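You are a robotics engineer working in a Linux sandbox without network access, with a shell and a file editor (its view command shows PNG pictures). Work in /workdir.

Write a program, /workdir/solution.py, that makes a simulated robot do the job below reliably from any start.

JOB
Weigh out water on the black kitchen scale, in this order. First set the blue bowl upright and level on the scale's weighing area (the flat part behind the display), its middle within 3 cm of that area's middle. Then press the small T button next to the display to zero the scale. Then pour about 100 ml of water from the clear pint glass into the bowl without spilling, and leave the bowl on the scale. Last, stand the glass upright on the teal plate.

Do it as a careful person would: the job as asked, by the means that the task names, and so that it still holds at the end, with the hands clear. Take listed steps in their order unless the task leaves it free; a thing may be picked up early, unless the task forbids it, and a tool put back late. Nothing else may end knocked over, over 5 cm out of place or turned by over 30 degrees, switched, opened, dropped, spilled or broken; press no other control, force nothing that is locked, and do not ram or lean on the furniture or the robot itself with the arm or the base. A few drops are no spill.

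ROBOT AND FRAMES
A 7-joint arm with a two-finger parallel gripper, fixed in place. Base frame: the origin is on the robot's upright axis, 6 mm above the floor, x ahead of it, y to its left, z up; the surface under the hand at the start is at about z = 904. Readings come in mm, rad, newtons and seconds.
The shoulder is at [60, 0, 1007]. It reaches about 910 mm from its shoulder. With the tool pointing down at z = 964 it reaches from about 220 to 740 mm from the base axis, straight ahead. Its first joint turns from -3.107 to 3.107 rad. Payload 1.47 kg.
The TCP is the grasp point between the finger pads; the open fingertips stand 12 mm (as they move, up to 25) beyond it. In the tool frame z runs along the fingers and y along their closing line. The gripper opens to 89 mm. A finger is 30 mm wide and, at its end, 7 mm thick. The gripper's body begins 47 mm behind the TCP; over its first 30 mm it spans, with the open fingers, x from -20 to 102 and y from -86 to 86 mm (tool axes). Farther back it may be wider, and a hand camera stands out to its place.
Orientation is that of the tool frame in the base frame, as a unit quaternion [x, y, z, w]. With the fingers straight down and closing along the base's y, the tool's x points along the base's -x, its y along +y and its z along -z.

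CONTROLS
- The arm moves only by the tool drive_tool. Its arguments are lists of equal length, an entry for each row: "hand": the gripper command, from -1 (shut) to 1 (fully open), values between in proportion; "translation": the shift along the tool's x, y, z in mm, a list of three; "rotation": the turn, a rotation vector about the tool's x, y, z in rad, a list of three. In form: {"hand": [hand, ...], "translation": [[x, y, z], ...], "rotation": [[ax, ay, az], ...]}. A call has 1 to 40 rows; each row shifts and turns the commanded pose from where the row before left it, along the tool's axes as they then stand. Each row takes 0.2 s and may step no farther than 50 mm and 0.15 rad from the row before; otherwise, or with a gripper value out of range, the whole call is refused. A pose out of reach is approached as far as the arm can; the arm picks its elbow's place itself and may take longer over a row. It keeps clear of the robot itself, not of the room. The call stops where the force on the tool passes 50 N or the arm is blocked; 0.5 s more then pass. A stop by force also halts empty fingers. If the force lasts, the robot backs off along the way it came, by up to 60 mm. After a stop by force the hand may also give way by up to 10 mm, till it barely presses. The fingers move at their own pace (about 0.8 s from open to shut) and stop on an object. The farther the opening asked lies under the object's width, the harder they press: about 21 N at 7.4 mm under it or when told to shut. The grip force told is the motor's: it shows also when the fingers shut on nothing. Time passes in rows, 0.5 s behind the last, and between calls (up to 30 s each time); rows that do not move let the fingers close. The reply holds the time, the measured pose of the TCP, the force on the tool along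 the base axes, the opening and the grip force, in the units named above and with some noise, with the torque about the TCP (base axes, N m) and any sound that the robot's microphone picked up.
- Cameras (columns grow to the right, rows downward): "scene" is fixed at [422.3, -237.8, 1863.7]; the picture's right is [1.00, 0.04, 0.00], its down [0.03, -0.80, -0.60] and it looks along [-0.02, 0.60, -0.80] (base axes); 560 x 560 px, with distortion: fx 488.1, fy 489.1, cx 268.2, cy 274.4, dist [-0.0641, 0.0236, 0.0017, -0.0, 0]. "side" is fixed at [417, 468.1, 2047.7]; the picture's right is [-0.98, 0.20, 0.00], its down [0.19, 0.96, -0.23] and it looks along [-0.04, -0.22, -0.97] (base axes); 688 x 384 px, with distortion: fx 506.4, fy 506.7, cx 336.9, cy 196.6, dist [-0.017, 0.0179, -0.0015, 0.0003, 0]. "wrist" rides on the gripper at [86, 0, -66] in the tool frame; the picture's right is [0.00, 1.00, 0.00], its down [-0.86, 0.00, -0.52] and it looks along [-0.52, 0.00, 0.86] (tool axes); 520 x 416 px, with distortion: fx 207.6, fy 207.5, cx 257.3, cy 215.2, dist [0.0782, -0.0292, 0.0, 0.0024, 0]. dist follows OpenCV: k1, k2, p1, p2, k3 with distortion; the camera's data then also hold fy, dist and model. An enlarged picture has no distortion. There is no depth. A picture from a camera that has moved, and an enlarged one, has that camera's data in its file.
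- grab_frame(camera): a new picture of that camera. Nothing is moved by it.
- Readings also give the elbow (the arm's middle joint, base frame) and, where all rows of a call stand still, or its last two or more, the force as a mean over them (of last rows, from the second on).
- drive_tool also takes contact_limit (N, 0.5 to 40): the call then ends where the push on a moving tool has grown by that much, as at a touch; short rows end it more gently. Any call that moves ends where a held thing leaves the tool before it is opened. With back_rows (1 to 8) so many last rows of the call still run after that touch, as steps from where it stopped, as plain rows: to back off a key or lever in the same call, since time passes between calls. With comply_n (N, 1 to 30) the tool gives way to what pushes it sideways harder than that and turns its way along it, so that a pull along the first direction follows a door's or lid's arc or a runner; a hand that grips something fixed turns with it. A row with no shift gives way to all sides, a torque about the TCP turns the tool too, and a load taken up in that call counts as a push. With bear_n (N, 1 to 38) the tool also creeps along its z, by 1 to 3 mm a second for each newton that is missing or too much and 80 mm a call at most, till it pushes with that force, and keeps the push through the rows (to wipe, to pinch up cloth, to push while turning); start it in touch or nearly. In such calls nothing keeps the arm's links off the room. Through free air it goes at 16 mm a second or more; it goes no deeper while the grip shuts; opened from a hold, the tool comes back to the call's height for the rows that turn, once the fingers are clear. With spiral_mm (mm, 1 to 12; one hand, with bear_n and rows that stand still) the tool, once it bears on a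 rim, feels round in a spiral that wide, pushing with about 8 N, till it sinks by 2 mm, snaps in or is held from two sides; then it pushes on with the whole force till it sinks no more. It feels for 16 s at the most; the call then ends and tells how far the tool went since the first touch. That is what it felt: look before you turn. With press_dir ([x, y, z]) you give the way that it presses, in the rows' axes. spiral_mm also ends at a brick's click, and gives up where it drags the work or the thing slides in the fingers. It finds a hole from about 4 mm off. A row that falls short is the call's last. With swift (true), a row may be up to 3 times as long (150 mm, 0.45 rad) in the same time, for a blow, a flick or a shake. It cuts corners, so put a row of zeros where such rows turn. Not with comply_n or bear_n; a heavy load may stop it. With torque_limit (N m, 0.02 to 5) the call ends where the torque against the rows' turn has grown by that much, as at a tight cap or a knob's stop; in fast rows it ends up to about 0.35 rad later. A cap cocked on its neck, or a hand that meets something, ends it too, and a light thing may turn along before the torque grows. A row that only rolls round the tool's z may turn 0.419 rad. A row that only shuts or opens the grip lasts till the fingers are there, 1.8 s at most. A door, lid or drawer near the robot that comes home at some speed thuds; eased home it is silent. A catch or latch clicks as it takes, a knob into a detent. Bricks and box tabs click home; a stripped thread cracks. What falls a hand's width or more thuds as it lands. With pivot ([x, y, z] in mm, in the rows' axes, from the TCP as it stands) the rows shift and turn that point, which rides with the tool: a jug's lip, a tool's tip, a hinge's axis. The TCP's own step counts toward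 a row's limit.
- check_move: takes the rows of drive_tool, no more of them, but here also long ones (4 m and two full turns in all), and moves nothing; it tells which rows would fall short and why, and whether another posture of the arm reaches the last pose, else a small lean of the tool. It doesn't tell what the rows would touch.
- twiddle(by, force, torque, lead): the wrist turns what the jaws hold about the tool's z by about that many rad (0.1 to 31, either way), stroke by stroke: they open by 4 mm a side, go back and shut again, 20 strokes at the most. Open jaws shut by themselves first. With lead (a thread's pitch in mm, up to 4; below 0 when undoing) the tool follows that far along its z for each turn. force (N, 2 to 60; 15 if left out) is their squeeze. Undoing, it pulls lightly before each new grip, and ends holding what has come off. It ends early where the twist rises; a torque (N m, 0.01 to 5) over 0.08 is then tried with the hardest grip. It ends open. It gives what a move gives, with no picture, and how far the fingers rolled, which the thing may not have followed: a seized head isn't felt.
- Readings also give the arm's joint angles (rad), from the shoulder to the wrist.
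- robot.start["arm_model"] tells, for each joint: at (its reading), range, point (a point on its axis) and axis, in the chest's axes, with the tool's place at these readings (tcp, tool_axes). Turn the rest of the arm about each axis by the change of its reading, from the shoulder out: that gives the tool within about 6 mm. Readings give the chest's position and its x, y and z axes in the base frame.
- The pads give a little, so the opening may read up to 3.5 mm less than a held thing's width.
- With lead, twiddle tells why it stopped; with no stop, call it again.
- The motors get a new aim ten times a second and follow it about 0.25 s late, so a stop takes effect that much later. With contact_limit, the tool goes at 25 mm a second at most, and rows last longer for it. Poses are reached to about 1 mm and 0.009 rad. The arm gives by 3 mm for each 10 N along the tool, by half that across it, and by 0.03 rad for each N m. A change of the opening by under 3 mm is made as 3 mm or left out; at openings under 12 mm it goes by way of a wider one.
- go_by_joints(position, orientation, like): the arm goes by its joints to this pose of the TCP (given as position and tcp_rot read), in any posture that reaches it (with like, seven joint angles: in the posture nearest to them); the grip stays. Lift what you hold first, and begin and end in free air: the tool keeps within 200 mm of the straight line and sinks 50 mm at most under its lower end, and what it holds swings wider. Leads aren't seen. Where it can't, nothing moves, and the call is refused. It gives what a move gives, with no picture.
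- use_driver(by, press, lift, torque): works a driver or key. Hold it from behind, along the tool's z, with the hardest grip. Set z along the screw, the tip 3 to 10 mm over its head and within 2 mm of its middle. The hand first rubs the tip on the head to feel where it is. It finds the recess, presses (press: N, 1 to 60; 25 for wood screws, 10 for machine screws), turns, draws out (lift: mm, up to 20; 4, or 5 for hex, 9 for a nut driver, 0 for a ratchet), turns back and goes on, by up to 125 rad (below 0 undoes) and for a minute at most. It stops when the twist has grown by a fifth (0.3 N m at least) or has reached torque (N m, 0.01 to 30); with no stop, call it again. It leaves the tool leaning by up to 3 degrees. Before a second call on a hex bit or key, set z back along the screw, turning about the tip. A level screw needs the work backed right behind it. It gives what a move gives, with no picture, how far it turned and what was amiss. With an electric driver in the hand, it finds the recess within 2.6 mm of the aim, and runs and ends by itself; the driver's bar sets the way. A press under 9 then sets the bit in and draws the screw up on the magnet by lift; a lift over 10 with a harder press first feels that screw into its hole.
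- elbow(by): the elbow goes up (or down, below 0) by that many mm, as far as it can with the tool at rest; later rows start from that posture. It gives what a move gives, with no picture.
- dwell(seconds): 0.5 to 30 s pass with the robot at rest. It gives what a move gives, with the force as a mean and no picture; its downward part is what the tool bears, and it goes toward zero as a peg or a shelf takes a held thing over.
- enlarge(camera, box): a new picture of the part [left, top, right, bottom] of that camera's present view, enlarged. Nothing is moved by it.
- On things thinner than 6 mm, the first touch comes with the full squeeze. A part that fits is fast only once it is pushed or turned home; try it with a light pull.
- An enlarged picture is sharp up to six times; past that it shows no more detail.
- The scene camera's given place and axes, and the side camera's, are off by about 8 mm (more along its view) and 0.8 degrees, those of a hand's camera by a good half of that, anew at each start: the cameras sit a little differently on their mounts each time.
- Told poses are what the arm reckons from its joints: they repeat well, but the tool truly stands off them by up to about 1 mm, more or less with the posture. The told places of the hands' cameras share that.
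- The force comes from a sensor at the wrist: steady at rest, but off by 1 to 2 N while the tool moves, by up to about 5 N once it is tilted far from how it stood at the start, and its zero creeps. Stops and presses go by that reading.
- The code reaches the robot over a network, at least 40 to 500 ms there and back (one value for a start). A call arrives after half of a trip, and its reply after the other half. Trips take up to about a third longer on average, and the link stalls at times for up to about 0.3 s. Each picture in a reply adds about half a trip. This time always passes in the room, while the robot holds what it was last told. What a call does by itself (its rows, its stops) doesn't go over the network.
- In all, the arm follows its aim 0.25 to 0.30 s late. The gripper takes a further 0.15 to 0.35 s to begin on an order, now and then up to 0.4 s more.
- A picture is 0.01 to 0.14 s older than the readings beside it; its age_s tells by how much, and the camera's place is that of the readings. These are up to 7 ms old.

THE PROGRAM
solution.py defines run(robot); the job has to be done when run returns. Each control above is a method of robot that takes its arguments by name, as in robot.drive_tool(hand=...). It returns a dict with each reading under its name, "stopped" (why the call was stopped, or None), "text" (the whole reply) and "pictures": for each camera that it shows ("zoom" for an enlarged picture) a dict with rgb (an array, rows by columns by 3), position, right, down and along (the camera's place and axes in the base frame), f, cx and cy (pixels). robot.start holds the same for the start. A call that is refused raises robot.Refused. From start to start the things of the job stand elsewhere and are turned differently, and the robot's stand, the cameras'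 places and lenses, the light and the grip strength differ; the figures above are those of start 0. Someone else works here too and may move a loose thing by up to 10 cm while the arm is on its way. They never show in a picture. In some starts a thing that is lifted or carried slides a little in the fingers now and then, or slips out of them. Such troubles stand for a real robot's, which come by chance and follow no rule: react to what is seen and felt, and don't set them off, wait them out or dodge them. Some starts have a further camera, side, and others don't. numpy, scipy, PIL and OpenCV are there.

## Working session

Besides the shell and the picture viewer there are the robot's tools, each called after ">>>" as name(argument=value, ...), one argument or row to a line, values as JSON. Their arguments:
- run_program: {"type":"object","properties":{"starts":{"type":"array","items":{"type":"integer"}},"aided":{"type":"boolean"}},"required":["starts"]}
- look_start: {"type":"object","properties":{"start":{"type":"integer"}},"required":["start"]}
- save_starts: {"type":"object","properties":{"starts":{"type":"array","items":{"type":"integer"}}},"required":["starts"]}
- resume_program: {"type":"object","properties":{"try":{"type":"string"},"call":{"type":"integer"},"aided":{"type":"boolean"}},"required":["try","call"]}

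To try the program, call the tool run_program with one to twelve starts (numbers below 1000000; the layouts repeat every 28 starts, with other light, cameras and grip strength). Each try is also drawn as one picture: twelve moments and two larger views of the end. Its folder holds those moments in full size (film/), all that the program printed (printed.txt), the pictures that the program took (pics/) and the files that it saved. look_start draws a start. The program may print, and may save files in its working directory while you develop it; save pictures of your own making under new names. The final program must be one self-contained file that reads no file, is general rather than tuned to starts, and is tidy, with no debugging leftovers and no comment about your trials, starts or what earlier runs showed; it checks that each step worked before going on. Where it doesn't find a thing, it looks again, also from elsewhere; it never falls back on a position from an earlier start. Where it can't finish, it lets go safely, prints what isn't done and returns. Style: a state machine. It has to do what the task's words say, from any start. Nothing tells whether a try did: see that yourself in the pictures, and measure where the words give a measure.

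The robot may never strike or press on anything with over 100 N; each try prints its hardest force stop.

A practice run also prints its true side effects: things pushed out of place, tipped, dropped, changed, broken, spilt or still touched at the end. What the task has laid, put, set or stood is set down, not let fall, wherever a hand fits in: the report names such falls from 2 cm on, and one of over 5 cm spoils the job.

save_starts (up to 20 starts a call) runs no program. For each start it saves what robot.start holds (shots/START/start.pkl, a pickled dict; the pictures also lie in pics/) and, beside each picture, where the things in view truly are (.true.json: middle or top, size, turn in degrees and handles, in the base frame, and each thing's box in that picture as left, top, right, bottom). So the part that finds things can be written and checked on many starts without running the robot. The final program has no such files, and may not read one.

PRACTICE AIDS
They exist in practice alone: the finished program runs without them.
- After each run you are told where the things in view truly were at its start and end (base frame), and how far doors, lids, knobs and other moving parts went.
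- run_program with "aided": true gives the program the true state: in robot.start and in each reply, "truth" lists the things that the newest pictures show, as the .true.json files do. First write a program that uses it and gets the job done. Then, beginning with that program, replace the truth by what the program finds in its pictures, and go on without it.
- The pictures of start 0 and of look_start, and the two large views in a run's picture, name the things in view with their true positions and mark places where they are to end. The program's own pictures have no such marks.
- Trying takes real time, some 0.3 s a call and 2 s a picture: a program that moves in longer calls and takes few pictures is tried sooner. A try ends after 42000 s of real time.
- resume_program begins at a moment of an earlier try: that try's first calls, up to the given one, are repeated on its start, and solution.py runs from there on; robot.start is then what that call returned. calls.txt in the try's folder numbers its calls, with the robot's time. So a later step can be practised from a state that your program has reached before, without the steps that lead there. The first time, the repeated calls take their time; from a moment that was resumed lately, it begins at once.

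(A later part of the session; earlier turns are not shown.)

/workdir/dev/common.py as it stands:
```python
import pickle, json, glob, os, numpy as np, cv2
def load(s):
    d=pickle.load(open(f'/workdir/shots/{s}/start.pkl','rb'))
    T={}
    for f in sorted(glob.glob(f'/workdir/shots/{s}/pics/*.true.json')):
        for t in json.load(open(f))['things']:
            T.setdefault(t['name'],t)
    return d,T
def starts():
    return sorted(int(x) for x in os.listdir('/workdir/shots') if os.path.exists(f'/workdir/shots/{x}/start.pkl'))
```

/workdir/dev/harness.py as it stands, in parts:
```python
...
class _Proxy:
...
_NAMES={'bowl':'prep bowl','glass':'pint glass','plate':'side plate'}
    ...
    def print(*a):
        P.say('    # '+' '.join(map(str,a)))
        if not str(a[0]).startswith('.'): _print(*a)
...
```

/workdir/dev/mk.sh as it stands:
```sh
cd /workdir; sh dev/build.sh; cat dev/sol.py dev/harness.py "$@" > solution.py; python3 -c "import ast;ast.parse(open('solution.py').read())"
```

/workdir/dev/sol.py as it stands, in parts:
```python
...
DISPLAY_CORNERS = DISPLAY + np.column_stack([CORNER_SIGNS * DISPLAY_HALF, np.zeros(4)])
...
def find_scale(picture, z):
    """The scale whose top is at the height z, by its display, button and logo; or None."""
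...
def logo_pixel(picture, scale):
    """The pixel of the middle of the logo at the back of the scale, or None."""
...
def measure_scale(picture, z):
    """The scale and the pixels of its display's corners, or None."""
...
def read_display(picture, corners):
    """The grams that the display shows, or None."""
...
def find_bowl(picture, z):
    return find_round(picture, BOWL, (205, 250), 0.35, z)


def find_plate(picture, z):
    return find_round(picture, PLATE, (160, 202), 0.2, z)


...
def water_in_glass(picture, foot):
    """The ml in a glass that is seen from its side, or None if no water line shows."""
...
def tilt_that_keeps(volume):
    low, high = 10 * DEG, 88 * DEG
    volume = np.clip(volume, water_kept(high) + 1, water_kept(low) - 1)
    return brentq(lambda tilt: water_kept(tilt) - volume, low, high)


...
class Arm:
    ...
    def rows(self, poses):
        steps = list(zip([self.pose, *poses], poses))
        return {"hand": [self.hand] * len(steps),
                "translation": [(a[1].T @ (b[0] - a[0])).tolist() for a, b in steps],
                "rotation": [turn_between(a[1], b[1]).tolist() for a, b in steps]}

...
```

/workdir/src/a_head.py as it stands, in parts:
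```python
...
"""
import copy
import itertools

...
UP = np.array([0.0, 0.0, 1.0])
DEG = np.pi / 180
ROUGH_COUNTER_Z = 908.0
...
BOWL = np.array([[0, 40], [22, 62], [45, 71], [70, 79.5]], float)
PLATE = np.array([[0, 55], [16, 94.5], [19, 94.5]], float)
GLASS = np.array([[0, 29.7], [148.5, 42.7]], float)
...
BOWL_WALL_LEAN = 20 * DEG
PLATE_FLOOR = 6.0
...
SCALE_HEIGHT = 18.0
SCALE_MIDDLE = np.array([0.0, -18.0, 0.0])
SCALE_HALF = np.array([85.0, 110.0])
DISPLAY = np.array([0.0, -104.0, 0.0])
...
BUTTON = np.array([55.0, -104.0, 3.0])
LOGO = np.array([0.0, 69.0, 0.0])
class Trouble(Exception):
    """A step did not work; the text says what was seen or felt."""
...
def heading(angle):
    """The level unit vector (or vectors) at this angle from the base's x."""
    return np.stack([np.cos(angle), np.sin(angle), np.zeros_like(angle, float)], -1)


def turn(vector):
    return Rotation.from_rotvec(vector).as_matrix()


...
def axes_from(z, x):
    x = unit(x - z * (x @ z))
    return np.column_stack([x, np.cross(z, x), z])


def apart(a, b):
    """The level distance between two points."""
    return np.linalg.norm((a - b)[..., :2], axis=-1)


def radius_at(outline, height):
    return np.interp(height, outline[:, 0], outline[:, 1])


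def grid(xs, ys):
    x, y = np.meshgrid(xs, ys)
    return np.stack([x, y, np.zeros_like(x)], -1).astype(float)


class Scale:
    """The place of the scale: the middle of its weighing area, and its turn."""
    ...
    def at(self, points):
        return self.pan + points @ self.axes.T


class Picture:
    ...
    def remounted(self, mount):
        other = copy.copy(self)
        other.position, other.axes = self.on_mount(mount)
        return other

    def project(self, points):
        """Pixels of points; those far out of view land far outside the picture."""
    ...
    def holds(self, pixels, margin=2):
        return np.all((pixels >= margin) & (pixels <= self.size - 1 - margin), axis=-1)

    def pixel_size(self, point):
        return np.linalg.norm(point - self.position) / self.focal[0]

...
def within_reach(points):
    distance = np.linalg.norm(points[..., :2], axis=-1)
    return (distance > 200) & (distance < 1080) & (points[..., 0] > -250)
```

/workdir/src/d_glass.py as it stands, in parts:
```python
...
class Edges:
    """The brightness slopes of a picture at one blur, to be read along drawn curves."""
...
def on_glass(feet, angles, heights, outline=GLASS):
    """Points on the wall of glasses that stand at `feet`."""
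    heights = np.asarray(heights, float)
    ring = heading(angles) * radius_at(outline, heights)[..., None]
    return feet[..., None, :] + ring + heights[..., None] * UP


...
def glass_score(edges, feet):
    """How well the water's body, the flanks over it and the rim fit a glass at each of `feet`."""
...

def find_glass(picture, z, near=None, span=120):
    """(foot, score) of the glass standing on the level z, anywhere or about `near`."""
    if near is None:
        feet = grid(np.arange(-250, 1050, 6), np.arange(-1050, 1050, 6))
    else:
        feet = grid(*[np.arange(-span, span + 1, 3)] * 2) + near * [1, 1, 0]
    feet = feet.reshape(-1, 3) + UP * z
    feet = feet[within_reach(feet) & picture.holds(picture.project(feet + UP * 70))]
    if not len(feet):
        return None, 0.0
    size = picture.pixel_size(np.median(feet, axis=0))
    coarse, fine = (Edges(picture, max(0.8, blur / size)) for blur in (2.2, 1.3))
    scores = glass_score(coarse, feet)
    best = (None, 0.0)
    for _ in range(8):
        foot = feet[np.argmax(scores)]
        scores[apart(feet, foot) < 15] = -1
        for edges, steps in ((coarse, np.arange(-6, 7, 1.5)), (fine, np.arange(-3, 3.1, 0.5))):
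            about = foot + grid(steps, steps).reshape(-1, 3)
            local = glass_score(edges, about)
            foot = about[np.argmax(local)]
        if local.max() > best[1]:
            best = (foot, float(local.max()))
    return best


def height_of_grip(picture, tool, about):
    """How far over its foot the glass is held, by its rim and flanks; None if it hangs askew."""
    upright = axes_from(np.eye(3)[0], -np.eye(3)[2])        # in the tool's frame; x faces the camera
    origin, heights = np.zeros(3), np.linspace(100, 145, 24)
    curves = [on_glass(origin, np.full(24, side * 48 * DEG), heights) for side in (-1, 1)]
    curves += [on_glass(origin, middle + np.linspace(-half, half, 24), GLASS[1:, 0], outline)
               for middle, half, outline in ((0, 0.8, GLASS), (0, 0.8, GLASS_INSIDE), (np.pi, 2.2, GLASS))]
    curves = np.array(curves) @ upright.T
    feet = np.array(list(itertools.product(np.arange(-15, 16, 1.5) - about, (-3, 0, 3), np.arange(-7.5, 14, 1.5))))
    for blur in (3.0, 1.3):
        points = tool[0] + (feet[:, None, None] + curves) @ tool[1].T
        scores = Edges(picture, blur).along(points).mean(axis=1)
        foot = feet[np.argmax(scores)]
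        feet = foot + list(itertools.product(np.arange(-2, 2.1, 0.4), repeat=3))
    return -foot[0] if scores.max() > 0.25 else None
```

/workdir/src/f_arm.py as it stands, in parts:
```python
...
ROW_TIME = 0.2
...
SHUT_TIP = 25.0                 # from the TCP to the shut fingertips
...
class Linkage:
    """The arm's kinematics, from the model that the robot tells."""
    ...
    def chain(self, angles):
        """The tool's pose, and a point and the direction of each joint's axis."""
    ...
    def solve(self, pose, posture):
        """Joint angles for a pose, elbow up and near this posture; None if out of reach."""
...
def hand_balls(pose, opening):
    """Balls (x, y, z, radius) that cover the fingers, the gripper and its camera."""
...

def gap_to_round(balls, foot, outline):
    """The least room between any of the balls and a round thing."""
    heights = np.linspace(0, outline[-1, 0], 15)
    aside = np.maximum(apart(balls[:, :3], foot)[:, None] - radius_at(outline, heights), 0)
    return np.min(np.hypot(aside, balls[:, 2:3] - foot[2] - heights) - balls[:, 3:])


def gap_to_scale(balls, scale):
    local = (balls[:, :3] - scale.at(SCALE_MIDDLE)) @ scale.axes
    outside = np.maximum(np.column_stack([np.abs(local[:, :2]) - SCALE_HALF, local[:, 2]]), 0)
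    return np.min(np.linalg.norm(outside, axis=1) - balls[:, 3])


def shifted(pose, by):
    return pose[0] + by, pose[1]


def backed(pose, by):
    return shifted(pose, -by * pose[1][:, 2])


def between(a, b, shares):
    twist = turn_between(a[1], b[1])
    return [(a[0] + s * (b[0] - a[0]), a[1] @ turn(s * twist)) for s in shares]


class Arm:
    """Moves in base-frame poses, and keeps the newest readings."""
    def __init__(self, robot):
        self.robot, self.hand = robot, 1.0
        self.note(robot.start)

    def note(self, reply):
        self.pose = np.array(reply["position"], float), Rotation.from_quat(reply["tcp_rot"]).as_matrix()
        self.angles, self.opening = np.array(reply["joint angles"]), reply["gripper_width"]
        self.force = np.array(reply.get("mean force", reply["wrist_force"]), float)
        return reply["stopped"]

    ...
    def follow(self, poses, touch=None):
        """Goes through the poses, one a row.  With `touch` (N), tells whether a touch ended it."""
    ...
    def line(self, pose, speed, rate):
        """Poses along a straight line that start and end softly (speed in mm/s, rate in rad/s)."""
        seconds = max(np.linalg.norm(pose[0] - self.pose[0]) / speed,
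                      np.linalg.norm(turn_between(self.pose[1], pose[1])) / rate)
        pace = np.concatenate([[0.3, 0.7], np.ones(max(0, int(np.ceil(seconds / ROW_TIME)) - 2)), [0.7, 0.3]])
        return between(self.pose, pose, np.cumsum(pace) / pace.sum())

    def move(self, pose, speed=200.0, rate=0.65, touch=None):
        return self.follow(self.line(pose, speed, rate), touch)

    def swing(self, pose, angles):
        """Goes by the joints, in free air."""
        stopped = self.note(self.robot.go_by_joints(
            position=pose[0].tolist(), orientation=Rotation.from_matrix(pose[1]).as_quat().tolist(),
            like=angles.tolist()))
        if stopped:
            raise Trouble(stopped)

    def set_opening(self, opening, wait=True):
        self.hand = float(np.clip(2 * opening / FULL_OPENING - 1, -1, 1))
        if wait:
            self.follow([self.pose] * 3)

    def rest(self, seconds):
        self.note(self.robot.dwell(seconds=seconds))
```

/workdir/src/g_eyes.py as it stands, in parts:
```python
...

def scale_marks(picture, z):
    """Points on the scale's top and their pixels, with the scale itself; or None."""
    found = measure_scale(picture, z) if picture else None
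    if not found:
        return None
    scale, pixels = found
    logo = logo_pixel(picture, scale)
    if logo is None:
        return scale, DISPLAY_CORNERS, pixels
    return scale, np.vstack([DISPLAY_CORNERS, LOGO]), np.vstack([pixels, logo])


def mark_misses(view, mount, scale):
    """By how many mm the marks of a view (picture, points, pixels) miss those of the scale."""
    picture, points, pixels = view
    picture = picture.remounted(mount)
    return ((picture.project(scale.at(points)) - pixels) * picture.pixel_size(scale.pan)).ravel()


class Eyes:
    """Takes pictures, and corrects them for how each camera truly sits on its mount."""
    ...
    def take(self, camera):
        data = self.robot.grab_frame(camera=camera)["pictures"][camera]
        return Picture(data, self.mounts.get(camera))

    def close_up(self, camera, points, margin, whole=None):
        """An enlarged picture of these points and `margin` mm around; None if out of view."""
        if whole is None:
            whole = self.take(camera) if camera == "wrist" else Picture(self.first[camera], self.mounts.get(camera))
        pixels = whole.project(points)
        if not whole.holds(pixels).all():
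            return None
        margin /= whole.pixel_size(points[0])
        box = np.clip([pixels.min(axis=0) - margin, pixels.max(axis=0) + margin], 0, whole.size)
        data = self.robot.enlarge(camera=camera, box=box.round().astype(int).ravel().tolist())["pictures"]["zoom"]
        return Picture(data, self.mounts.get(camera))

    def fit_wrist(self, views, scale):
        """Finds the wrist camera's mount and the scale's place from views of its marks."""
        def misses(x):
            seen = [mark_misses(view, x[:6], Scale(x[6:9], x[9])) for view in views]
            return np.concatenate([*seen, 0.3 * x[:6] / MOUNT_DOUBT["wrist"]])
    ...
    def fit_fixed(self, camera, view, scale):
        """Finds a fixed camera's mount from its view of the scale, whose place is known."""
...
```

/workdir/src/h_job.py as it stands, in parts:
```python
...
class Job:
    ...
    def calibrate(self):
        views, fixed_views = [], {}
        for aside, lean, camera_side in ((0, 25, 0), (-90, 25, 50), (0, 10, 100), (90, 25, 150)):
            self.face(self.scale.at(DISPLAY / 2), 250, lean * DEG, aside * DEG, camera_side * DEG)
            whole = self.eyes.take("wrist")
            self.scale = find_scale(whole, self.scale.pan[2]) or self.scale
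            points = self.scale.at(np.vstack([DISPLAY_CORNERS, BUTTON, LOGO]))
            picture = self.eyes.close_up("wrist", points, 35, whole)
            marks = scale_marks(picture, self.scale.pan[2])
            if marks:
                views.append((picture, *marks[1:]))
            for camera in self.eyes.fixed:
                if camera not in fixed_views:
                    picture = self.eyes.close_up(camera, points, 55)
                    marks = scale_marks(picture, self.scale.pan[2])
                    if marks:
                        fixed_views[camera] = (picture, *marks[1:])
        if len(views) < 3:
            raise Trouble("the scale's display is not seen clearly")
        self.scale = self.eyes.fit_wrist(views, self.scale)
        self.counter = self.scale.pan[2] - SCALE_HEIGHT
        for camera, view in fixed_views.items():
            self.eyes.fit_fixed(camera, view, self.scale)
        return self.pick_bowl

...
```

```bash
cd /workdir; python3 - <<'E'
p='src/d_glass.py'; s=open(p).read()
i=s.index('def find_glass'); j=s.index('def height_of_grip')
s=s[:i]+'''def guess_glass(pictures, z):
    """The place on the level z where these pictures together show a glass best, or None."""
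    feet = grid(np.arange(-250, 1050, 6), np.arange(-1050, 1050, 6)) + UP * z
    votes = np.zeros(feet.shape[:2])
    for picture in pictures:
        shown = within_reach(feet) & picture.holds(picture.project(feet + UP * 70))
        if shown.any():
            scores = np.zeros_like(votes)
            scores[shown] = glass_score(Edges(picture, 1.0), feet[shown])
            votes += np.clip(ndimage.maximum_filter(scores, 5) - 0.15, 0, 0.3)
    return feet.reshape(-1, 3)[np.argmax(votes)] if votes.max() > 0.15 else None


def find_glass(picture, near, span=120):
    """(foot, score) of the glass that stands about `near`, on the same level."""
    feet = near + grid(*[np.arange(-span, span + 1, 3)] * 2).reshape(-1, 3)
    feet = feet[picture.holds(picture.project(feet + UP * 70)) & (apart(feet, picture.position) > 70)]
    if not len(feet):
        return None, 0.0
    coarse, fine = (Edges(picture, max(0.8, blur / picture.pixel_size(near))) for blur in (2.2, 1.3))
    scores = glass_score(coarse, feet)
    best = (None, 0.0)
    for _ in range(5):
        foot = feet[np.argmax(scores)]
        scores[apart(feet, foot) < 15] -= 1
        about = foot + grid(*[np.arange(-4, 4.1, 0.5)] * 2).reshape(-1, 3)
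        local = glass_score(fine, about)
        if local.max() > best[1]:
            best = (about[np.argmax(local)], float(local.max()))
    return best


'''+s[j:]
open(p,'w').write(s)

p='src/f_arm.py'; s=open(p).read()
s=s.replace('''def gap_to_round(''','''def glass_balls(pose, grip_height):
    """Points (x, y, z, 0) on the wall of the glass in the hand."""
    angles, heights = np.meshgrid(np.arange(0, 360, 30) * DEG, np.linspace(*GLASS[:, 0], 12))
    wall = on_glass(-UP * grip_height, angles.ravel(), heights.ravel())
    return np.column_stack([pose[0] + wall[:, ::-1] @ pose[1].T, np.zeros(len(wall))])


def gap_to_round(''')
s=s.replace('''        self.robot, self.hand = robot, 1.0
''','''        self.robot, self.linkage, self.hand = robot, Linkage(robot.start), 1.0
''')
i=s.index('    def swing'); j=s.index('    def set_opening')
s=s[:i]+'''    def swing(self, pose, angles):
        """Goes by the joints, in free air."""
        try:
            stopped = self.note(self.robot.go_by_joints(
                position=pose[0].tolist(), orientation=Rotation.from_matrix(pose[1]).as_quat().tolist(),
                like=angles.tolist()))
        except self.robot.Refused:
            lowest = min(self.pose[0][2], pose[0][2])
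            count = int(np.abs(angles - self.angles).sum() / 0.06) + 2
            way = [self.linkage.chain(a)[0] for a in np.linspace(self.angles, angles, count)]
            stopped = self.follow([raised_to(p, lowest) for p in way] + [pose])
        if stopped:
            raise Trouble(stopped)

'''+s[j:]
s=s.replace('''def backed(pose, by):''','''def raised_to(pose, z):
    return shifted(pose, UP * max(0.0, z - pose[0][2]))


def backed(pose, by):''')
open(p,'w').write(s)

open('src/h_job.py','w').write('''# ---------------------------------------------------------------- poses of the hand

GRIP_HEIGHT = 70.0              # of the TCP over the glass's foot
BOWL_OPENING = 36.0
LIP_SHORT = 10.0                # the lip stays this far short of the bowl's middle
POUR_RATE = 8 * DEG             # per second, while the water runs
POUR_HOLD = 1.6                 # seconds at the last tilt
POUR_LAG = 2.8 * DEG            # the water stands this much over the lip when the hold ends


def leaning(bearing, lean, camera_side):
    """Tool axes that point down, and by `lean` toward `bearing`; the camera toward `camera_side`."""
    upright = axes_from(-UP, heading(camera_side))
    return turn(heading(bearing - np.pi / 2) * lean) @ upright


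def level(bearing):
    """Tool axes that point level toward `bearing`, the camera on top."""
    return axes_from(heading(bearing), UP)


def bowl_grip(foot, bearing):
    """The pose that pinches the bowl's wall, on the side that faces away from `bearing`."""
    axes = leaning(bearing, BOWL_WALL_LEAN, bearing + np.pi / 2)
    top, radius = BOWL[-1]
    return foot + UP * top - heading(bearing) * (radius - 2) + 18 * axes[:, 2], axes


def button_press(button, axes):
    """The pose in which the lowest edge of the shut fingertips touches the button."""
    lowest = np.append(-np.tanh(axes[2, :2] / 0.08) * [11, 3], SHUT_TIP)
    return button - axes @ lowest, axes


def pouring_pose(bowl, bearing, grip_height, tilt):
    """The lowest clear pose that holds the glass at this tilt with its lip over the bowl."""
    axes = level(bearing) @ turn(UP * tilt)
    lip = bowl + UP * (BOWL[-1, 0] + 15) - level(bearing)[:, 1] * LIP_SHORT
    pose = lip - axes @ [GLASS[1, 0] - grip_height, GLASS[1, 1], 0], axes
    balls = np.vstack([hand_balls(pose, 2 * radius_at(GLASS, grip_height + 15)), glass_balls(pose, grip_height)])
    margin, lift = np.interp(tilt, [15 * DEG, 50 * DEG], [35, 10]), 0.0
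    while (lack := margin - gap_to_round(balls, bowl - UP * lift, BOWL)) > 0.2:
        lift += lack
    return shifted(pose, UP * lift)


def pouring_tilts(first, onset, last):
    """The tilt in each row of one pour: up to where water runs, evenly on, a hold, and briskly back."""
    tilts = [first]
    while tilts[-1] < last:
        rate = np.interp(tilts[-1], [onset - 8 * DEG, onset - 2 * DEG], [20 * DEG, POUR_RATE])
        tilts.append(tilts[-1] + rate * ROW_TIME)
    forth = np.interp(tilts[1:], [first, tilts[-1]], [first, last])
    return [*forth, *[last] * round(POUR_HOLD / ROW_TIME), *np.arange(last - 4 * DEG, first - 6 * DEG, -6 * DEG)]


# ---------------------------------------------------------------- knowing the way about

FREE_AIR = 250.0                # over the counter, the TCP is clear of everything
ENOUGH_ROOM = 25.0
OUTLINES = {"bowl": BOWL, "glass": GLASS, "plate": PLATE}
VIEWS = {"scale": (0, 240, 15), "bowl": (60, 210, 15), "plate": (0, 300, 30), "glass": (70, 240, 45)}


class Workplace:
    """What stands where on the counter, how to look for it, and how to get about among it."""

    def __init__(self, robot):
        self.arm, self.eyes = Arm(robot), Eyes(robot)
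        self.linkage, self.posture = self.arm.linkage, FROM_ABOVE
        self.counter, self.scale = ROUGH_COUNTER_Z, None
        self.places = {}
        self.held = None

    def room(self, balls, ignore=()):
        """The least room between the balls and the things on the counter."""
        gaps = [gap_to_scale(balls, self.scale) if name == "scale" else gap_to_round(balls, place, OUTLINES[name])
                for name, place in self.places.items() if name not in (*ignore, self.held)]
        return min(gaps, default=np.inf)

    def choose(self, options, posture, opening, ignore=(), least=3.0):
        """Of options (cost, poses), the poses within reach that leave most room at least cost."""
        rooms = [min(self.room(hand_balls(pose, opening), ignore) for pose in poses) for _, poses in options]
        merits = [min(room, ENOUGH_ROOM) - cost for room, (cost, _) in zip(rooms, options)]
        best, best_merit = None, -np.inf
        for index in np.argsort(merits)[::-1]:
            (cost, poses), room = options[index], min(rooms[index], ENOUGH_ROOM)
            if merits[index] <= best_merit:
                break
            for pose in poses:
                angles = self.linkage.solve(pose, posture) if room >= least else None
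                room = -np.inf if angles is None else min(room, self.room(self.linkage.balls(angles)))
            if room >= least and room - cost > best_merit:
                best, best_merit = poses, room - cost
        if best is None:
            raise Trouble("there is no clear way for the hand")
        return best

    def in_free_air(self, pose, posture):
        """A pose in free air over this one, and its joint angles."""
        raised = raised_to(pose, self.counter + FREE_AIR)
        for inward in (0, 40, 80, 120, -40):
            over = shifted(raised, -inward * heading(self.linkage.bearing(pose[0])))
            angles = self.linkage.solve(over, posture)
            if angles is not None:
                return over, angles
        return raised, None

    def rise(self):
        if self.arm.pose[0][2] < self.counter + FREE_AIR - 15:
            self.arm.move(self.in_free_air(self.arm.pose, self.posture)[0])

    def travel_over(self, pose, posture):
        """Takes the empty hand through free air to over a pose."""
        over, angles = self.in_free_air(pose, posture)
        if angles is None:
            raise Trouble("the place is out of reach")
        self.rise()
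        self.arm.swing(over, angles)
        self.posture = posture

    def face(self, point, distance, lean, aside=0, camera_side=90):
        """Points the empty hand at a point from free air (angles in degrees)."""
        bearing = self.linkage.bearing(point)
        options = []
        for more, turned, farther in itertools.product(range(-20, 31, 10), range(-60, 61, 30), (0, 40, 90)):
            axes = leaning(bearing + (aside + turned) * DEG, (lean + more) * DEG, bearing + (camera_side + turned) * DEG)
            pose = backed((point, axes), distance + farther)
            if pose[0][2] > self.counter + FREE_AIR - 15:
                options.append((abs(more) + abs(turned) / 4 + farther / 10, [pose]))
        self.travel_over(self.choose(options, FROM_ABOVE, FULL_OPENING)[0], FROM_ABOVE)

    def on_scale(self, foot):
        return np.all(np.abs((foot - self.scale.at(SCALE_MIDDLE)) @ self.scale.axes)[:2] < SCALE_HALF)

    def note_scale(self, scale):
        self.scale, self.places["scale"] = scale, scale.at(DISPLAY / 2)

    def spot(self, name, picture):
        """Notes where a thing stands in this picture; tells whether it was seen."""
        if name == "scale":
            scale = find_scale(picture, self.counter + SCALE_HEIGHT)
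            if not scale or (self.held and np.cos(scale.yaw - self.scale.yaw) < 0.5):
                return False
            self.note_scale(scale)
            return True
        if name == "glass":
            foot, score = find_glass(picture, self.places[name])
        elif name == "plate":
            foot, score = find_plate(picture, self.counter)
        else:
            foot, score = find_bowl(picture, self.counter + SCALE_HEIGHT)
            if foot is None or not self.on_scale(foot):
                foot, score = find_bowl(picture, self.counter)
        if score > 0.38:
            self.places[name] = foot
        return score > 0.38

    def spot_roughly(self, name, pictures):
        """As `spot`, but anywhere in several pictures."""
        if name != "glass":
            return any(self.spot(name, picture) for picture in pictures)
        foot = guess_glass(pictures, self.counter)
        if foot is not None:
            self.places[name] = foot
        return foot is not None

    def look_closely(self, name):
        """Looks with the wrist camera where a thing is thought to be; tells whether it was seen."""
        height, distance, lean = VIEWS[name]
        for aside in (15, 60, -30):
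            self.face(self.places[name] + UP * height, distance, lean, aside, aside + 80)
            if self.spot(name, self.eyes.take("wrist")):
                return True
        return False

    def locate(self, name):
        """Finds a thing with the empty hand: where it was, or else by a look round the counter."""
        if name in self.places and self.look_closely(name):
            return
        for bearing in (None, 0, -45, -80, 40, 75):
            if bearing is not None:
                self.face(self.linkage.shoulder * [1, 1, 0] + 580 * heading(bearing * DEG) + UP * self.counter, 400, 30)
            if self.spot_roughly(name, self.eyes.take_all()) and self.look_closely(name):
                return
        self.places.pop(name, None)
        raise Trouble(f"the {name} is not to be seen upright anywhere")

    def has_moved(self, name, slack, cameras):
        """Looks again through the first of these cameras that shows the thing."""
        before, scale = self.places[name], self.scale
        seen = any(self.spot(name, self.eyes.take(camera)) for camera in cameras)
        if seen and apart(self.places[name], before) > slack:
            return True
        self.places[name], self.scale = before, scale
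        return False

    def reading(self, cameras):
        """The grams on the display once two pictures agree, or None."""
        values = []
        for camera in cameras:
            for _ in range(3):
                picture = self.eyes.close_up(camera, self.scale.at(np.vstack([DISPLAY_CORNERS, BUTTON])), 45)
                found = measure_scale(picture, self.scale.pan[2]) if picture else None
                grams = read_display(picture, found[1]) if found else None
                if grams is None:
                    break
                if camera == "wrist" and not self.held:
                    self.note_scale(found[0])
                if values and abs(grams - values[-1]) <= 1:
                    return grams
                values.append(grams)
        return None


# ---------------------------------------------------------------- the job

WANTED = 100.0
CLOSE_ENOUGH = 9.0
CARRY_HEIGHT = 123.0            # of the glass's foot over the counter, clear of the bowl
MOST_TROUBLES = 8
STEPS = {"bowl": "set the bowl on the scale", "tare": "zero the scale",
         "pour": "pour about 100 ml into the bowl", "glass": "stand the glass on the plate"}


class Job(Workplace):
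    """The state machine: each state is a method that returns the next state."""

    def __init__(self, robot):
        super().__init__(robot)
        self.done = set()
        self.way_out = None         # where the hand backs off to when it is low among the things
        self.picked_at = None       # the pose in which the held thing was gripped
        self.first_opening = self.grip_height = None
        self.water = None           # ml in the glass before the first pour
        self.poured, self.last_tilt = 0, None

    # ---- handling

    def close_in(self, name, grip, stations):
        """Goes to a grip in stages with a look before each; False if the thing has been moved."""
        place = self.places[name]
        self.way_out = self.arm.pose
        for back in (*stations, 0):
            if not self.spot(name, self.eyes.take("wrist")):
                raise Trouble(f"the {name} is no longer before the hand")
            shift = self.places[name] - place
            if np.linalg.norm(shift) > 10:
                self.back_off()
                return False
            if self.arm.move(backed(shifted(grip, shift), back), speed=25, touch=3):
                raise Trouble(f"the fingers met something on the way to the {name}")
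        return True

    def take_up(self, name, lift):
        """Shuts the fingers on a thing and lifts it."""
        self.arm.set_opening(0)
        self.held, self.picked_at, self.first_opening = name, self.arm.pose, self.arm.opening
        self.check_hold()
        self.way_out = None
        self.arm.move(raised_to(self.arm.pose, self.arm.pose[0][2] + lift), speed=60)
        self.check_hold()

    def is_holding(self):
        low, high = {"bowl": (1.5, 20), "glass": (60, 86)}[self.held]
        return low < self.arm.opening < high

    def check_hold(self):
        if not self.is_holding():
            raise Trouble(f"the {self.held} is not between the fingers")

    def measure_grip(self):
        """Finds how far the glass has slid in the fingers."""
        self.check_hold()
        by_opening = GRIP_HEIGHT + (self.arm.opening - self.first_opening) / 0.15
        height = height_of_grip(self.eyes.take("wrist"), self.arm.pose, by_opening)
        self.grip_height = by_opening if height is None else height
        return height is not None

    def set_down(self, down):
        """Lowers the held thing to about this pose till it bears, lets go and backs off."""
        if not self.arm.move(shifted(down, -10 * UP), speed=12, touch=3):
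            raise Trouble(f"the {self.held} did not come to rest")
        self.let_go()

    def let_go(self):
        self.arm.set_opening(BOWL_OPENING if self.held == "bowl" else FULL_OPENING)
        self.held, self.way_out = None, self.way_out or backed(self.arm.pose, 100)
        self.back_off()

    def back_off(self):
        way_out, self.way_out = self.way_out, None
        if way_out:
            self.arm.move(way_out, speed=80)

    def at_carry_height(self, point, bearing):
        return np.append(point[:2], self.counter + CARRY_HEIGHT + self.grip_height), level(bearing)

    def carry(self, goal):
        """Takes the glass upright to a pose, round the robot's own axis."""
        ends = np.array([self.arm.pose[0], goal[0]]) - self.linkage.shoulder
        way = self.arm.line(goal, 110, 0.45)
        for i, pose in enumerate(way):
            share = np.linalg.norm(pose[0] - self.arm.pose[0]) / (np.linalg.norm(ends[1] - ends[0]) + 1e-6)
            outward = np.interp(share, [0, 1], apart(ends, 0)) - apart(pose[0], self.linkage.shoulder)
            way[i] = shifted(pose, outward * heading(self.linkage.bearing(pose[0])))
        self.arm.follow(way)
        self.check_hold()

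    # ---- states

    def calibrate(self):
        """Finds the scale, and from several views of it how the cameras sit."""
        self.locate("scale")
        wholes, views, fixed_views = [], [], {}
        for aside, lean, camera_side in ((0, 25, 0), (-90, 25, 50), (0, 10, 100), (90, 25, 150)):
            self.face(self.places["scale"], 250, lean, aside, camera_side)
            wholes.append(self.eyes.take("wrist"))
            self.spot("scale", wholes[-1])
            points = self.scale.at(np.vstack([DISPLAY_CORNERS, BUTTON, LOGO]))
            views.append(view_of_marks(self.eyes.close_up("wrist", points, 35, wholes[-1]), self.scale))
            for camera in self.eyes.fixed:
                if not fixed_views.get(camera):
                    fixed_views[camera] = view_of_marks(self.eyes.close_up(camera, points, 55), self.scale)
        self.note_scale(self.eyes.fit_wrist([view for view in views if view], self.scale))
        self.counter = self.scale.pan[2] - SCALE_HEIGHT
        for camera, view in fixed_views.items():
            if view:
                self.eyes.fit_fixed(camera, view, self.scale)
        pictures = self.eyes.take_all() + [whole.remounted(self.eyes.mounts["wrist"]) for whole in wholes[:-1]]
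        for name in OUTLINES:
            self.spot_roughly(name, pictures)
        return self.pick_bowl

    def pick_bowl(self):
        self.locate("bowl")
        foot = self.places["bowl"]
        grips = [(abs(a) / 8, bowl_grip(foot, self.linkage.bearing(foot) + a * DEG)) for a in range(-75, 76, 15)]
        hover, _, grip = self.choose([(cost, [backed(g, 100), backed(g, 50), g]) for cost, g in grips],
                                     FROM_ABOVE, BOWL_OPENING, ignore=["bowl"])
        self.arm.set_opening(BOWL_OPENING, wait=False)
        self.arm.move(hover)
        if not self.close_in("bowl", grip, (70, 45)):
            raise Trouble("the bowl has been moved")
        self.take_up("bowl", self.scale.pan[2] + 22 - foot[2])
        return self.place_bowl

    def place_bowl(self):
        pan = self.scale.pan
        grips = [(abs(a) / 8, bowl_grip(pan, self.linkage.bearing(pan) + a * DEG)) for a in range(-75, 61, 15)]
        _, over, down, *_ = self.choose(
            [(cost, [*between(self.arm.pose, shifted(g, UP * 22), [0.5, 1]), g, backed(g, 50), backed(g, 100)])
             for cost, g in grips], FROM_ABOVE, BOWL_OPENING)
        self.arm.move(over, speed=80, rate=0.4)
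        self.check_hold()
        if self.has_moved("scale", 15, self.eyes.trusted()):
            return self.place_bowl
        self.set_down(down)
        return self.check_bowl

    def check_bowl(self):
        """Sees whether the bowl stands in the middle of the scale, and goes on from there."""
        self.locate("glass")
        self.locate("scale")
        grams = self.reading(self.eyes.trusted())
        if not self.spot("bowl", self.eyes.take("wrist")) or apart(self.places["bowl"], self.scale.pan) > 15:
            self.done -= {"bowl"} if self.last_tilt else {"bowl", "tare"}
            return self.pick_bowl
        self.done.add("bowl")
        if not self.last_tilt and ("tare" not in self.done or grams not in (0, 1)):
            return self.tare
        if self.last_tilt and grams is not None:
            self.note_poured(grams)
        return self.pick_glass

    def tare(self):
        button = self.scale.at(BUTTON)
        bearing, options = self.linkage.bearing(button), []
        leans = [(0, 0), *itertools.product((8, 16, 24), range(0, 360, 30))]
        for (lean, toward), camera_side in itertools.product(leans, range(-60, 151, 15)):
            press = button_press(button, leaning(bearing + toward * DEG, lean * DEG, bearing + camera_side * DEG))
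            options.append((lean / 4 + 25 * abs(press[1][2, 0]) + abs(camera_side - 90) / 40,
                            [backed(press, b) for b in (150, 90, 45, 12, 0)]))
        hover, _, _, near, press = self.choose(options, FROM_ABOVE, 0, ignore=["scale"])
        for force in (6, 14, 25, 38):
            self.travel_over(hover, FROM_ABOVE)
            self.arm.set_opening(0)
            self.arm.move(hover)
            self.way_out = hover
            if self.arm.move(near, speed=25, touch=3):
                raise Trouble("the hand met something on the way to the button")
            self.arm.move(shifted(press, -UP * (6 + 0.35 * force)), speed=8, touch=force)
            self.back_off()
            grams = self.reading(self.eyes.trusted()) if self.look_closely("scale") else None
            if grams in (0, 1):
                self.done.add("tare")
                return self.pick_glass
            if grams is None or apart(self.scale.at(BUTTON), button) > 5:
                break
        raise Trouble("the display does not show zero")

    def pick_glass(self):
        self.locate("plate")
        self.locate("glass")
        foot = self.places["glass"]
        grips = [(abs(a - 50) / 10, (foot + UP * GRIP_HEIGHT, level(self.linkage.bearing(foot) + a * DEG)))
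                 for a in range(10, 136, 5)]
        ready, _, grip = self.choose([(cost, [backed(g, 110), backed(g, 55), g]) for cost, g in grips],
                                     FROM_THE_SIDE, FULL_OPENING, ignore=["glass"])
        self.travel_over(ready, FROM_THE_SIDE)
        self.arm.set_opening(FULL_OPENING)
        for height in (115, 60, 0):
            if self.has_moved("glass", 12, ["wrist"]):
                raise Trouble("the glass has been moved")
            self.arm.move(shifted(ready, UP * height), speed=100)
        self.water = self.water or self.measure_water()
        if not self.close_in("glass", grip, (85, 60)):
            raise Trouble("the glass has been moved")
        self.grip_height = GRIP_HEIGHT
        self.take_up("glass", CARRY_HEIGHT)
        return self.place_glass if self.poured > WANTED - CLOSE_ENOUGH else self.pour

    def measure_water(self):
        foot = self.places["glass"]
        picture = self.eyes.close_up("wrist", on_glass(foot, np.arange(8.0), np.tile(GLASS[:, 0], 4)), 15)
        foot, score = find_glass(picture, foot, 12) if picture else (None, 0)
        water = water_in_glass(picture, foot) if score > 0.38 else None
        if not water:
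            raise Trouble("the water line is not seen")
        return water

    def pour(self):
        if not self.measure_grip() or self.grip_height > GRIP_HEIGHT + 30:
            raise Trouble("the glass has slid too far in the fingers")
        bowl, grip_height = self.places["bowl"], self.grip_height
        onset = tilt_that_keeps(self.water - self.poured)
        last = tilt_that_keeps(self.water - WANTED) + (self.last_tilt - onset if self.poured else POUR_LAG)
        first = onset - 22 * DEG
        bearings = {a: self.linkage.bearing(bowl) + a * DEG for a in range(30, 111, 10)}
        upright, *_ = self.choose([(abs(a - 60) / 5, [pouring_pose(bowl, b, grip_height, t) for t in (0, first, last)])
                                   for a, b in bearings.items()], FROM_THE_SIDE, self.arm.opening)
        bearing = np.arctan2(upright[1][1, 2], upright[1][0, 2])
        lean_in = [pouring_pose(bowl, bearing, grip_height, t) for t in np.linspace(0, first, 11)]
        pouring = [pouring_pose(bowl, bearing, grip_height, t) for t in pouring_tilts(first, onset, last)]
        self.carry(upright)
        if self.has_moved("bowl", 12, self.eyes.trusted()):
            raise Trouble("the bowl has been moved")
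        if not self.measure_grip() or abs(self.grip_height - grip_height) > 5:
            return self.pour
        self.arm.follow(lean_in[1:])
        self.check_hold()
        self.last_tilt = last
        self.arm.follow(pouring)
        self.arm.follow(lean_in[-2::-1])
        return self.weigh

    def weigh(self):
        """Reads the display, looking past the held glass."""
        display = self.scale.at(DISPLAY)
        self.measure_grip()
        for liked in (-10, -45, 15):
            options = []
            for side, distance, off_axis in itertools.product(range(-90, 31, 15), (290, 360), (50, 42)):
                bearing = self.scale.yaw + (side + 180 - off_axis) * DEG
                point = display + distance * heading(self.scale.yaw + side * DEG) + 66 * heading(bearing)
                options.append((abs(side - liked) + distance / 10 - off_axis, [self.at_carry_height(point, bearing)]))
            self.carry(self.choose(options, FROM_THE_SIDE, self.arm.opening)[0])
            grams = self.reading(self.eyes.trusted())
            if grams is not None:
                self.note_poured(grams)
                return self.place_glass if self.poured > WANTED - CLOSE_ENOUGH else self.pour
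        raise Trouble("the display cannot be read past the glass")

    def note_poured(self, grams):
        print(f"The scale shows {grams} g.")
        self.poured = grams
        if WANTED - CLOSE_ENOUGH < grams < WANTED + 2 * CLOSE_ENOUGH:
            self.done.add("pour")

    def place_glass(self):
        self.measure_grip()
        middle = self.places["plate"] + UP * PLATE_FLOOR
        outward, options = self.linkage.bearing(middle), []
        for a, short in itertools.product(range(5, 111, 5), (0, 18)):
            down = middle - short * heading(outward) + UP * self.grip_height, level(outward + a * DEG)
            options.append((abs(a - 40) / 10 + short,
                            [self.at_carry_height(down[0], outward + a * DEG), down, backed(down, 100)]))
        over, down, _ = self.choose(options, FROM_THE_SIDE, FULL_OPENING, ignore=["plate"])
        planned = self.grip_height
        for pose in (over, shifted(down, UP * 40)):
            self.carry(shifted(pose, UP * (self.grip_height - planned)))
            if self.has_moved("plate", 15, self.eyes.trusted()[::-1]):
                self.carry(over)
                return self.place_glass
            self.measure_grip()
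        self.set_down(shifted(down, UP * (self.grip_height - planned)))
        self.places["glass"] = down[0] - UP * planned
        return self.check_glass

    def check_glass(self):
        if not self.spot("glass", self.eyes.take("wrist")):
            self.locate("glass")
        self.locate("plate")
        if apart(self.places["glass"], self.places["plate"]) > 30:
            raise Trouble("the glass does not stand in the middle of the plate")
        self.done.add("glass")
        return None

    def recover(self):
        """Puts back what is held, and frees the hand."""
        if self.held and self.is_holding():
            self.put_back()
        elif self.held:
            self.let_go()
        self.back_off()
        self.rise()
        return self.check_bowl if "wrist" in self.eyes.mounts else self.calibrate

    def put_back(self):
        down = self.picked_at
        if self.held == "bowl":
            self.arm.move(raised_to(self.arm.pose, down[0][2] + 40), speed=60)
            self.arm.move(shifted(down, UP * 40), speed=80, rate=0.4)
        else:
            position, axes = self.arm.pose
            self.measure_grip()
            self.carry(self.at_carry_height(position, np.arctan2(axes[1, 2], axes[0, 2])))
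            down = shifted(down, UP * (self.grip_height - GRIP_HEIGHT))
            self.carry(shifted(down, UP * CARRY_HEIGHT))
            self.carry(shifted(down, UP * 40))
        self.set_down(down)

    def run(self):
        state, visits = self.calibrate, collections.Counter()
        while state:
            visits[state] += 1
            if visits[state] > MOST_TROUBLES and state != self.recover:
                break
            try:
                state = state()
            except Trouble as trouble:
                print(f"Trouble: {trouble}.")
                state = self.recover if visits[self.recover] < MOST_TROUBLES else None
        for name, step in STEPS.items():
            if name not in self.done:
                print(f"Not done: {step}.")


def run(robot):
    Job(robot).run()
''')

p='src/g_eyes.py'; s=open(p).read()
i=s.index('def scale_marks'); j=s.index('def mark_misses')
s=s[:i]+'''def view_of_marks(picture, rough):
    """(picture, points on the scale's top, their pixels) for a roughly known scale, or None."""
    found = measure_scale(picture, rough.pan[2]) if picture else None
    if not found or np.cos(found[0].yaw - rough.yaw) < 0.5:
        return None
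    scale, pixels = found
    logo = logo_pixel(picture, scale)
    if logo is None:
        return picture, DISPLAY_CORNERS, pixels
    return picture, np.vstack([DISPLAY_CORNERS, LOGO]), np.vstack([pixels, logo])


'''+s[j:]
s=s.replace('''    def close_up(''','''    def take_all(self):
        return [self.take(camera) for camera in (*self.fixed, "wrist")]

    def trusted(self):
        """The cameras whose mounts are known, the wrist's first."""
        return list(self.mounts)

    def close_up(''')
s=s.replace('''        def misses(x):
            seen''','''        if len(views) < 3:
            raise Trouble("the scale's display is not seen clearly")

        def misses(x):
            seen''')
open(p,'w').write(s)
p='src/a_head.py'; s=open(p).read()
s=s.replace('import copy\n','import collections\nimport copy\n'); open(p,'w').write(s)
E
cat > dev/job_log.py <<'E'
class DevJob(Job):
    def __init__(s,r): Job.__init__(s,r); s.robot=r
    def true(s,name):
        if name=='scale':
            t=s.robot.T.get('kitchen scale pan'); return t and Scale(t['top'],t['yaw']*DEG).at(DISPLAY/2)
        t=s.robot.T.get(_NAMES[name]); return t and np.array([*t['centre'][:2],t['foot_top_z'][0]])
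    def tell(s,what,name,seen):
        t=s.true(name); print('.'+what,name,seen,seen and np.round(s.places[name]-(0 if t is None else t),1)); return seen
    def spot(s,name,picture): return s.tell('spot',name,Job.spot(s,name,picture))
    def spot_roughly(s,name,pictures): return s.tell('rough',name,Job.spot_roughly(s,name,pictures))
    def measure_grip(s):
        r=Job.measure_grip(s); print('.grip',r,round(s.grip_height,1)); return r
    def measure_water(s):
        r=Job.measure_water(s); print('water %.1f'%r); return r
    def reading(s,c):
        r=Job.reading(s,c); print('.reading',r); return r
E
cat > dev/dry.py <<'E'
def pouring_tilts(first,onset,last): return [first]*2
_np=Job.note_poured
Job.note_poured=lambda s,g:_np(s,g+100)
E
sh dev/mk.sh dev/job_log.py dev/dry.py
```

```text
(no output)
```

```bash
cd /workdir/dev; cat > mock.py <<'E'
from common import *
import sol,sys,time
from sol import *
class R: pass
class MArm(Arm):
    def follow(s,poses,touch=None):
        J=s.job; rows=s.rows(poses)
        if np.linalg.norm(rows['translation'],axis=1).max()>50 or np.linalg.norm(rows['rotation'],axis=1).max()>0.15: J.notes.append('ROWLIMIT@'+J.cur())
        for p in poses[::-1][::2]:
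            q=s.linkage.solve(p,J.posture)
            if q is None: J.notes.append('noIK@'+J.cur()); break
            st=J.cur(); ig={'pick_bowl':['bowl'],'place_bowl':['bowl'],'tare':['scale'],'pick_glass':['glass'],'place_glass':['glass','plate']}.get(st,[])
            b=np.vstack([hand_balls(p,s.opening),s.linkage.balls(q)]+([glass_balls(p,J.grip_height)] if J.held=='glass' else []))
            r=J.room(b,ig)
            if r<J.least[0]: J.least=(round(float(r)),st)
        s.pose=poses[-1]
        if touch and sys._getframe(2).f_code.co_name=='set_down':
            s.pose=shifted(s.pose,UP*10); J.T[J.held]=J.scale.pan.copy() if J.held=='bowl' else s.pose[0]-UP*J.grip_height; return True
        if touch and touch>5: J.g=0; return True
        return False
    def swing(s,pose,angles): s.pose=pose
    def set_opening(s,o,wait=True): s.opening=o or {'pick_bowl':7,'pick_glass':73}.get(s.job.cur(),0)
class M(Job):
    def cur(s):
        f=sys._getframe()
        while f.f_back.f_code.co_name!='run': f=f.f_back
        return f.f_code.co_name
    def calibrate(s):
        s.look_closely('scale')
        for aside, lean, camera_side in ((0, 25, 0), (-90, 25, 50), (0, 10, 100), (90, 25, 150)): s.face(s.places["scale"], 250, lean, aside, camera_side)
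        return s.pick_bowl
    def spot(s,name,p):
        if name!='scale': s.places[name]=s.T[name]
        return True
    def reading(s,c): return 100 if s.last_tilt else s.g
    def measure_water(s): return 215.
    def measure_grip(s): s.grip_height=s.gh; return True
    def recover(s): return None
def trial(st,rng=None):
    d,T=load(st); r=R(); r.start=d; J=M(r); J.arm=MArm(r); J.arm.job=J; J.notes=[]; J.least=(99,''); J.g=352; J.gh=70
    J.eyes.take=lambda c:None; J.eyes.mounts={'wrist':0}
    t=T['kitchen scale pan']; J.note_scale(Scale(t['top'],t['yaw']*DEG)); J.counter=t['top'][2]-18
    J.T={n:np.array([*T[k]['centre'][:2],J.counter]) for n,k in {'bowl':'prep bowl','glass':'pint glass','plate':'side plate'}.items()}
    what=''
    if rng is not None:
        J.gh=rng.choice([70,92]); what=rng.choice(['bowl','glass','glass','plate']); rad={'bowl':80,'glass':43,'plate':95}
        while True:
            p=J.T[what]+heading(rng.uniform(0,6.3))*rng.uniform(60,100)
            if all(apart(p,J.T[n])>rad[n]+rad[what]+10 for n in rad if n!=what) and gap_to_scale(np.array([[*p,rad[what]]]),J.scale)>10 and apart(p,J.linkage.shoulder)>280: break
        J.T[what]=p; what+=' %s r%d'%(((p-J.scale.pan)@J.scale.axes)[:2].round(),apart(p,J.linkage.shoulder))
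    J.places.update(J.T)
    def pr(x):
        if x.startswith('Trouble'):
            import traceback; J.notes.append(x+'>'.join(f.name for f in traceback.extract_tb(sys.exc_info()[2])[1:]))
    sol.print=pr
    t=time.time(); J.run()
    if J.notes or J.least[0]<9: print(st,what,J.least,sorted(set(J.notes)),'%.1fs'%(time.time()-t),flush=True)
if __name__=='__main__':
    n=int(sys.argv[1])
    for k in range(max(n,1)):
        for st in starts()[:27 if n else 99]: trial(st,np.random.default_rng(st+100*k) if n else None)
E
export OMP_NUM_THREADS=1; time python3 mock.py 0
```

```text
14  (10, 'pour') ['Trouble: there is no clear way for the hand.place_glass>choose'] 0.7s
15  (10, 'pour') ['noIK@pick_glass', 'noIK@pour'] 0.7s
19  (10, 'pour') ['noIK@pick_glass', 'noIK@pour'] 0.7s
25  (10, 'pour') ['noIK@pick_glass', 'noIK@pour'] 0.7s
real	0m27.548s
user	0m27.446s
sys	0m0.052s
```

```bash
cd /workdir/dev; export OMP_NUM_THREADS=1; python3 - <<'E'
from common import *
from sol import *
for s in (14,15,19,25,5,6):
    d,T=load(s); K=Linkage(d['start'])
    print(s,[(n,int(apart(np.array(T[n]['centre']),K.shoulder)),int(K.bearing(np.array(T[n]['centre']))/DEG)) for n in ('pint glass','side plate')])
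for b in (0,-50):
  for z in (985,1100):
    print('bearing',b,'z',z)
    for r in (260,300,340,380,420,460,500,600,700,750,800,830,860,880,900):
        if b and r>500: continue
        row=''
        for a in range(-10,140,10):
            q=K.solve((K.shoulder*[1,1,0]+r*heading(b*DEG)+UP*z,level((b+a)*DEG)),FROM_THE_SIDE)
            row+='   . ' if q is None else ' %4.1f'%q[3]
        print(r,row)
print(K.solve((np.array([900,0,985.]),level(15*DEG)),FROM_THE_SIDE))
E
```

```text
Traceback (most recent call last):
  File "<stdin>", line 4, in <module>
KeyError: 'start'
```

```bash
cd /workdir/dev; export OMP_NUM_THREADS=1; cat > t_reach.py <<'E'
from common import *
from sol import *
for s in (14,15,19,25,5,6):
    d,T=load(s); K=Linkage(d)
    print(s,[(n,int(apart(np.array(T[n]['centre']),K.shoulder)),int(K.bearing(np.array(T[n]['centre']))/DEG)) for n in ('pint glass','side plate')])
print('   ',''.join('%5d'%a for a in range(-10,140,10)))
for b in (0,-50):
  for z in (985,1100):
    print('bearing',b,'z',z)
    for r in (260,300,340,380,420,460,500,700,800,830,860,880,900):
        if b and r>500: continue
        row=''
        for a in range(-10,140,10):
            q=K.solve((K.shoulder*[1,1,0]+r*heading(b*DEG)+UP*z,level((b+a)*DEG)),FROM_THE_SIDE)
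            row+='    .' if q is None else ' %4.1f'%q[3]
        print(r,row)
print(K.solve((np.array([900,0,985.]),level(15*DEG)),FROM_THE_SIDE))
E
python3 t_reach.py
```

```text
14 [('pint glass', 597, 8), ('side plate', 837, 41)]
15 [('pint glass', 369, -27), ('side plate', 739, -35)]
19 [('pint glass', 318, 27), ('side plate', 779, 22)]
25 [('pint glass', 305, -24), ('side plate', 578, -30)]
5 [('pint glass', 640, -53), ('side plate', 858, -46)]
6 [('pint glass', 451, -4), ('side plate', 843, -10)]
      -10    0   10   20   30   40   50   60   70   80   90  100  110  120  130
bearing 0 z 985
260     .    .    .    .    .    .    .  2.8  2.7  2.6  2.5  2.3  2.2  2.1  2.0
300     .    .    .    .    .    .    .  2.8  2.6  2.5  2.4  2.2  2.1  2.0  1.9
340     .    .    .    .    .    .  2.8  2.7  2.5  2.4  2.3  2.1  2.0  1.8  1.7
380     .    .    .    .    .    .  2.7  2.6  2.4  2.3  2.1  2.0  1.8  1.7  1.5
420     .    .    .    .    .  2.8  2.6  2.5  2.3  2.2  2.0  1.8  1.7  1.5  1.3
460     .    .    .  2.8  2.8  2.7  2.5  2.4  2.2  2.1  1.9  1.7  1.5  1.3  1.0
500     .    .    .  2.7  2.6  2.5  2.4  2.3  2.1  1.9  1.7  1.5  1.3  1.0    .
700     .    .  2.0  2.0  1.9  1.8  1.7  1.5  1.2  0.8    .    .    .    .    .
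800     .    .  1.5  1.5  1.4  1.3  1.1  0.7    .    .    .    .    .    .    .
830     .    .  1.3  1.3  1.2  1.1  0.8    .    .    .    .    .    .    .    .
860     .    .  1.1  1.1  1.0  0.8    .    .    .    .    .    .    .    .    .
880     .    .  0.8  0.9  0.8    .    .    .    .    .    .    .    .    .    .
900     .    .    .    .    .    .    .    .    .    .    .    .    .    .    .
bearing 0 z 1100
260     .    .    .    .    .    .    .    .    .  2.5  2.4  2.3  2.1  2.0  1.9
300     .    .    .    .    .    .    .    .  2.6  2.4  2.3  2.2  2.0  1.9  1.8
340     .    .    .    .    .    .    .    .  2.5  2.3  2.2  2.1  1.9  1.8  1.6
380     .    .    .    .    .    .    .  2.6  2.4  2.2  2.1  1.9  1.8  1.6  1.4
420     .    .  2.8  2.8    .    .  2.6  2.5  2.3  2.1  2.0  1.8  1.6  1.4  1.2
460     .    .  2.7  2.7    .  2.6  2.5  2.3  2.2  2.0  1.8  1.6  1.4  1.2  0.9
500     .    .  2.6  2.6  2.6  2.5  2.4  2.2  2.1  1.9  1.7  1.5  1.2  0.9    .
700     .    .  1.9  1.9  1.8  1.8  1.6  1.4  1.2  0.8    .    .    .    .    .
800     .    .  1.4  1.4  1.4  1.2  1.0  0.6    .    .    .    .    .    .    .
830     .    .  1.2  1.2  1.2  1.0  0.7    .    .    .    .    .    .    .    .
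860     .    .  0.9  1.0  0.9  0.7    .    .    .    .    .    .    .    .    .
880     .    .  0.7  0.8  0.7    .    .    .    .    .    .    .    .    .    .
900     .    .    .    .    .    .    .    .    .    .    .    .    .    .    .
bearing -50 z 985
260     .    .    .    .    .    .    .  2.8  2.7  2.6  2.5  2.3  2.2  2.1  2.0
300     .    .    .    .    .    .    .  2.8  2.6  2.5  2.4  2.2  2.1  2.0  1.9
340     .    .    .    .    .    .  2.8  2.7  2.5  2.4  2.3  2.1  2.0  1.8  1.7
380     .    .    .    .    .    .  2.7  2.6  2.4  2.3  2.1  2.0  1.8  1.7  1.5
420     .    .    .    .    .  2.8  2.6  2.5  2.3  2.2  2.0  1.8  1.7  1.5  1.3
460     .    .    .  2.8  2.8  2.7  2.5  2.4  2.2  2.1  1.9  1.7  1.5  1.3  1.0
500     .    .    .  2.7  2.6  2.5  2.4  2.3  2.1  1.9  1.7  1.5  1.3  1.0    .
bearing -50 z 1100
260     .    .    .    .    .    .    .  2.8  2.6  2.5  2.4  2.3  2.1  2.0  1.9
300     .    .    .    .    .    .    .  2.7  2.6  2.4  2.3  2.2  2.0  1.9  1.8
340     .    .    .    .    .    .  2.8  2.6  2.5  2.3  2.2  2.1  1.9  1.8  1.6
380     .    .    .    .    .  2.8  2.7  2.6  2.4  2.2  2.1  1.9  1.8  1.6  1.4
420     .    .    .    .    .  2.7  2.6  2.5  2.3  2.1  2.0  1.8  1.6  1.4  1.2
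460     .    .    .    .    .  2.6  2.5  2.3  2.2  2.0  1.8  1.6  1.4  1.2  0.9
500     .    .    .    .  2.6  2.5  2.4  2.2  2.1  1.9  1.7  1.5  1.2  0.9    .
[-4.95480949e-02  8.69592805e-01  3.62582442e-04  1.22408743e+00
  2.56951946e+00  6.00935546e-01 -2.65359971e+00]
```

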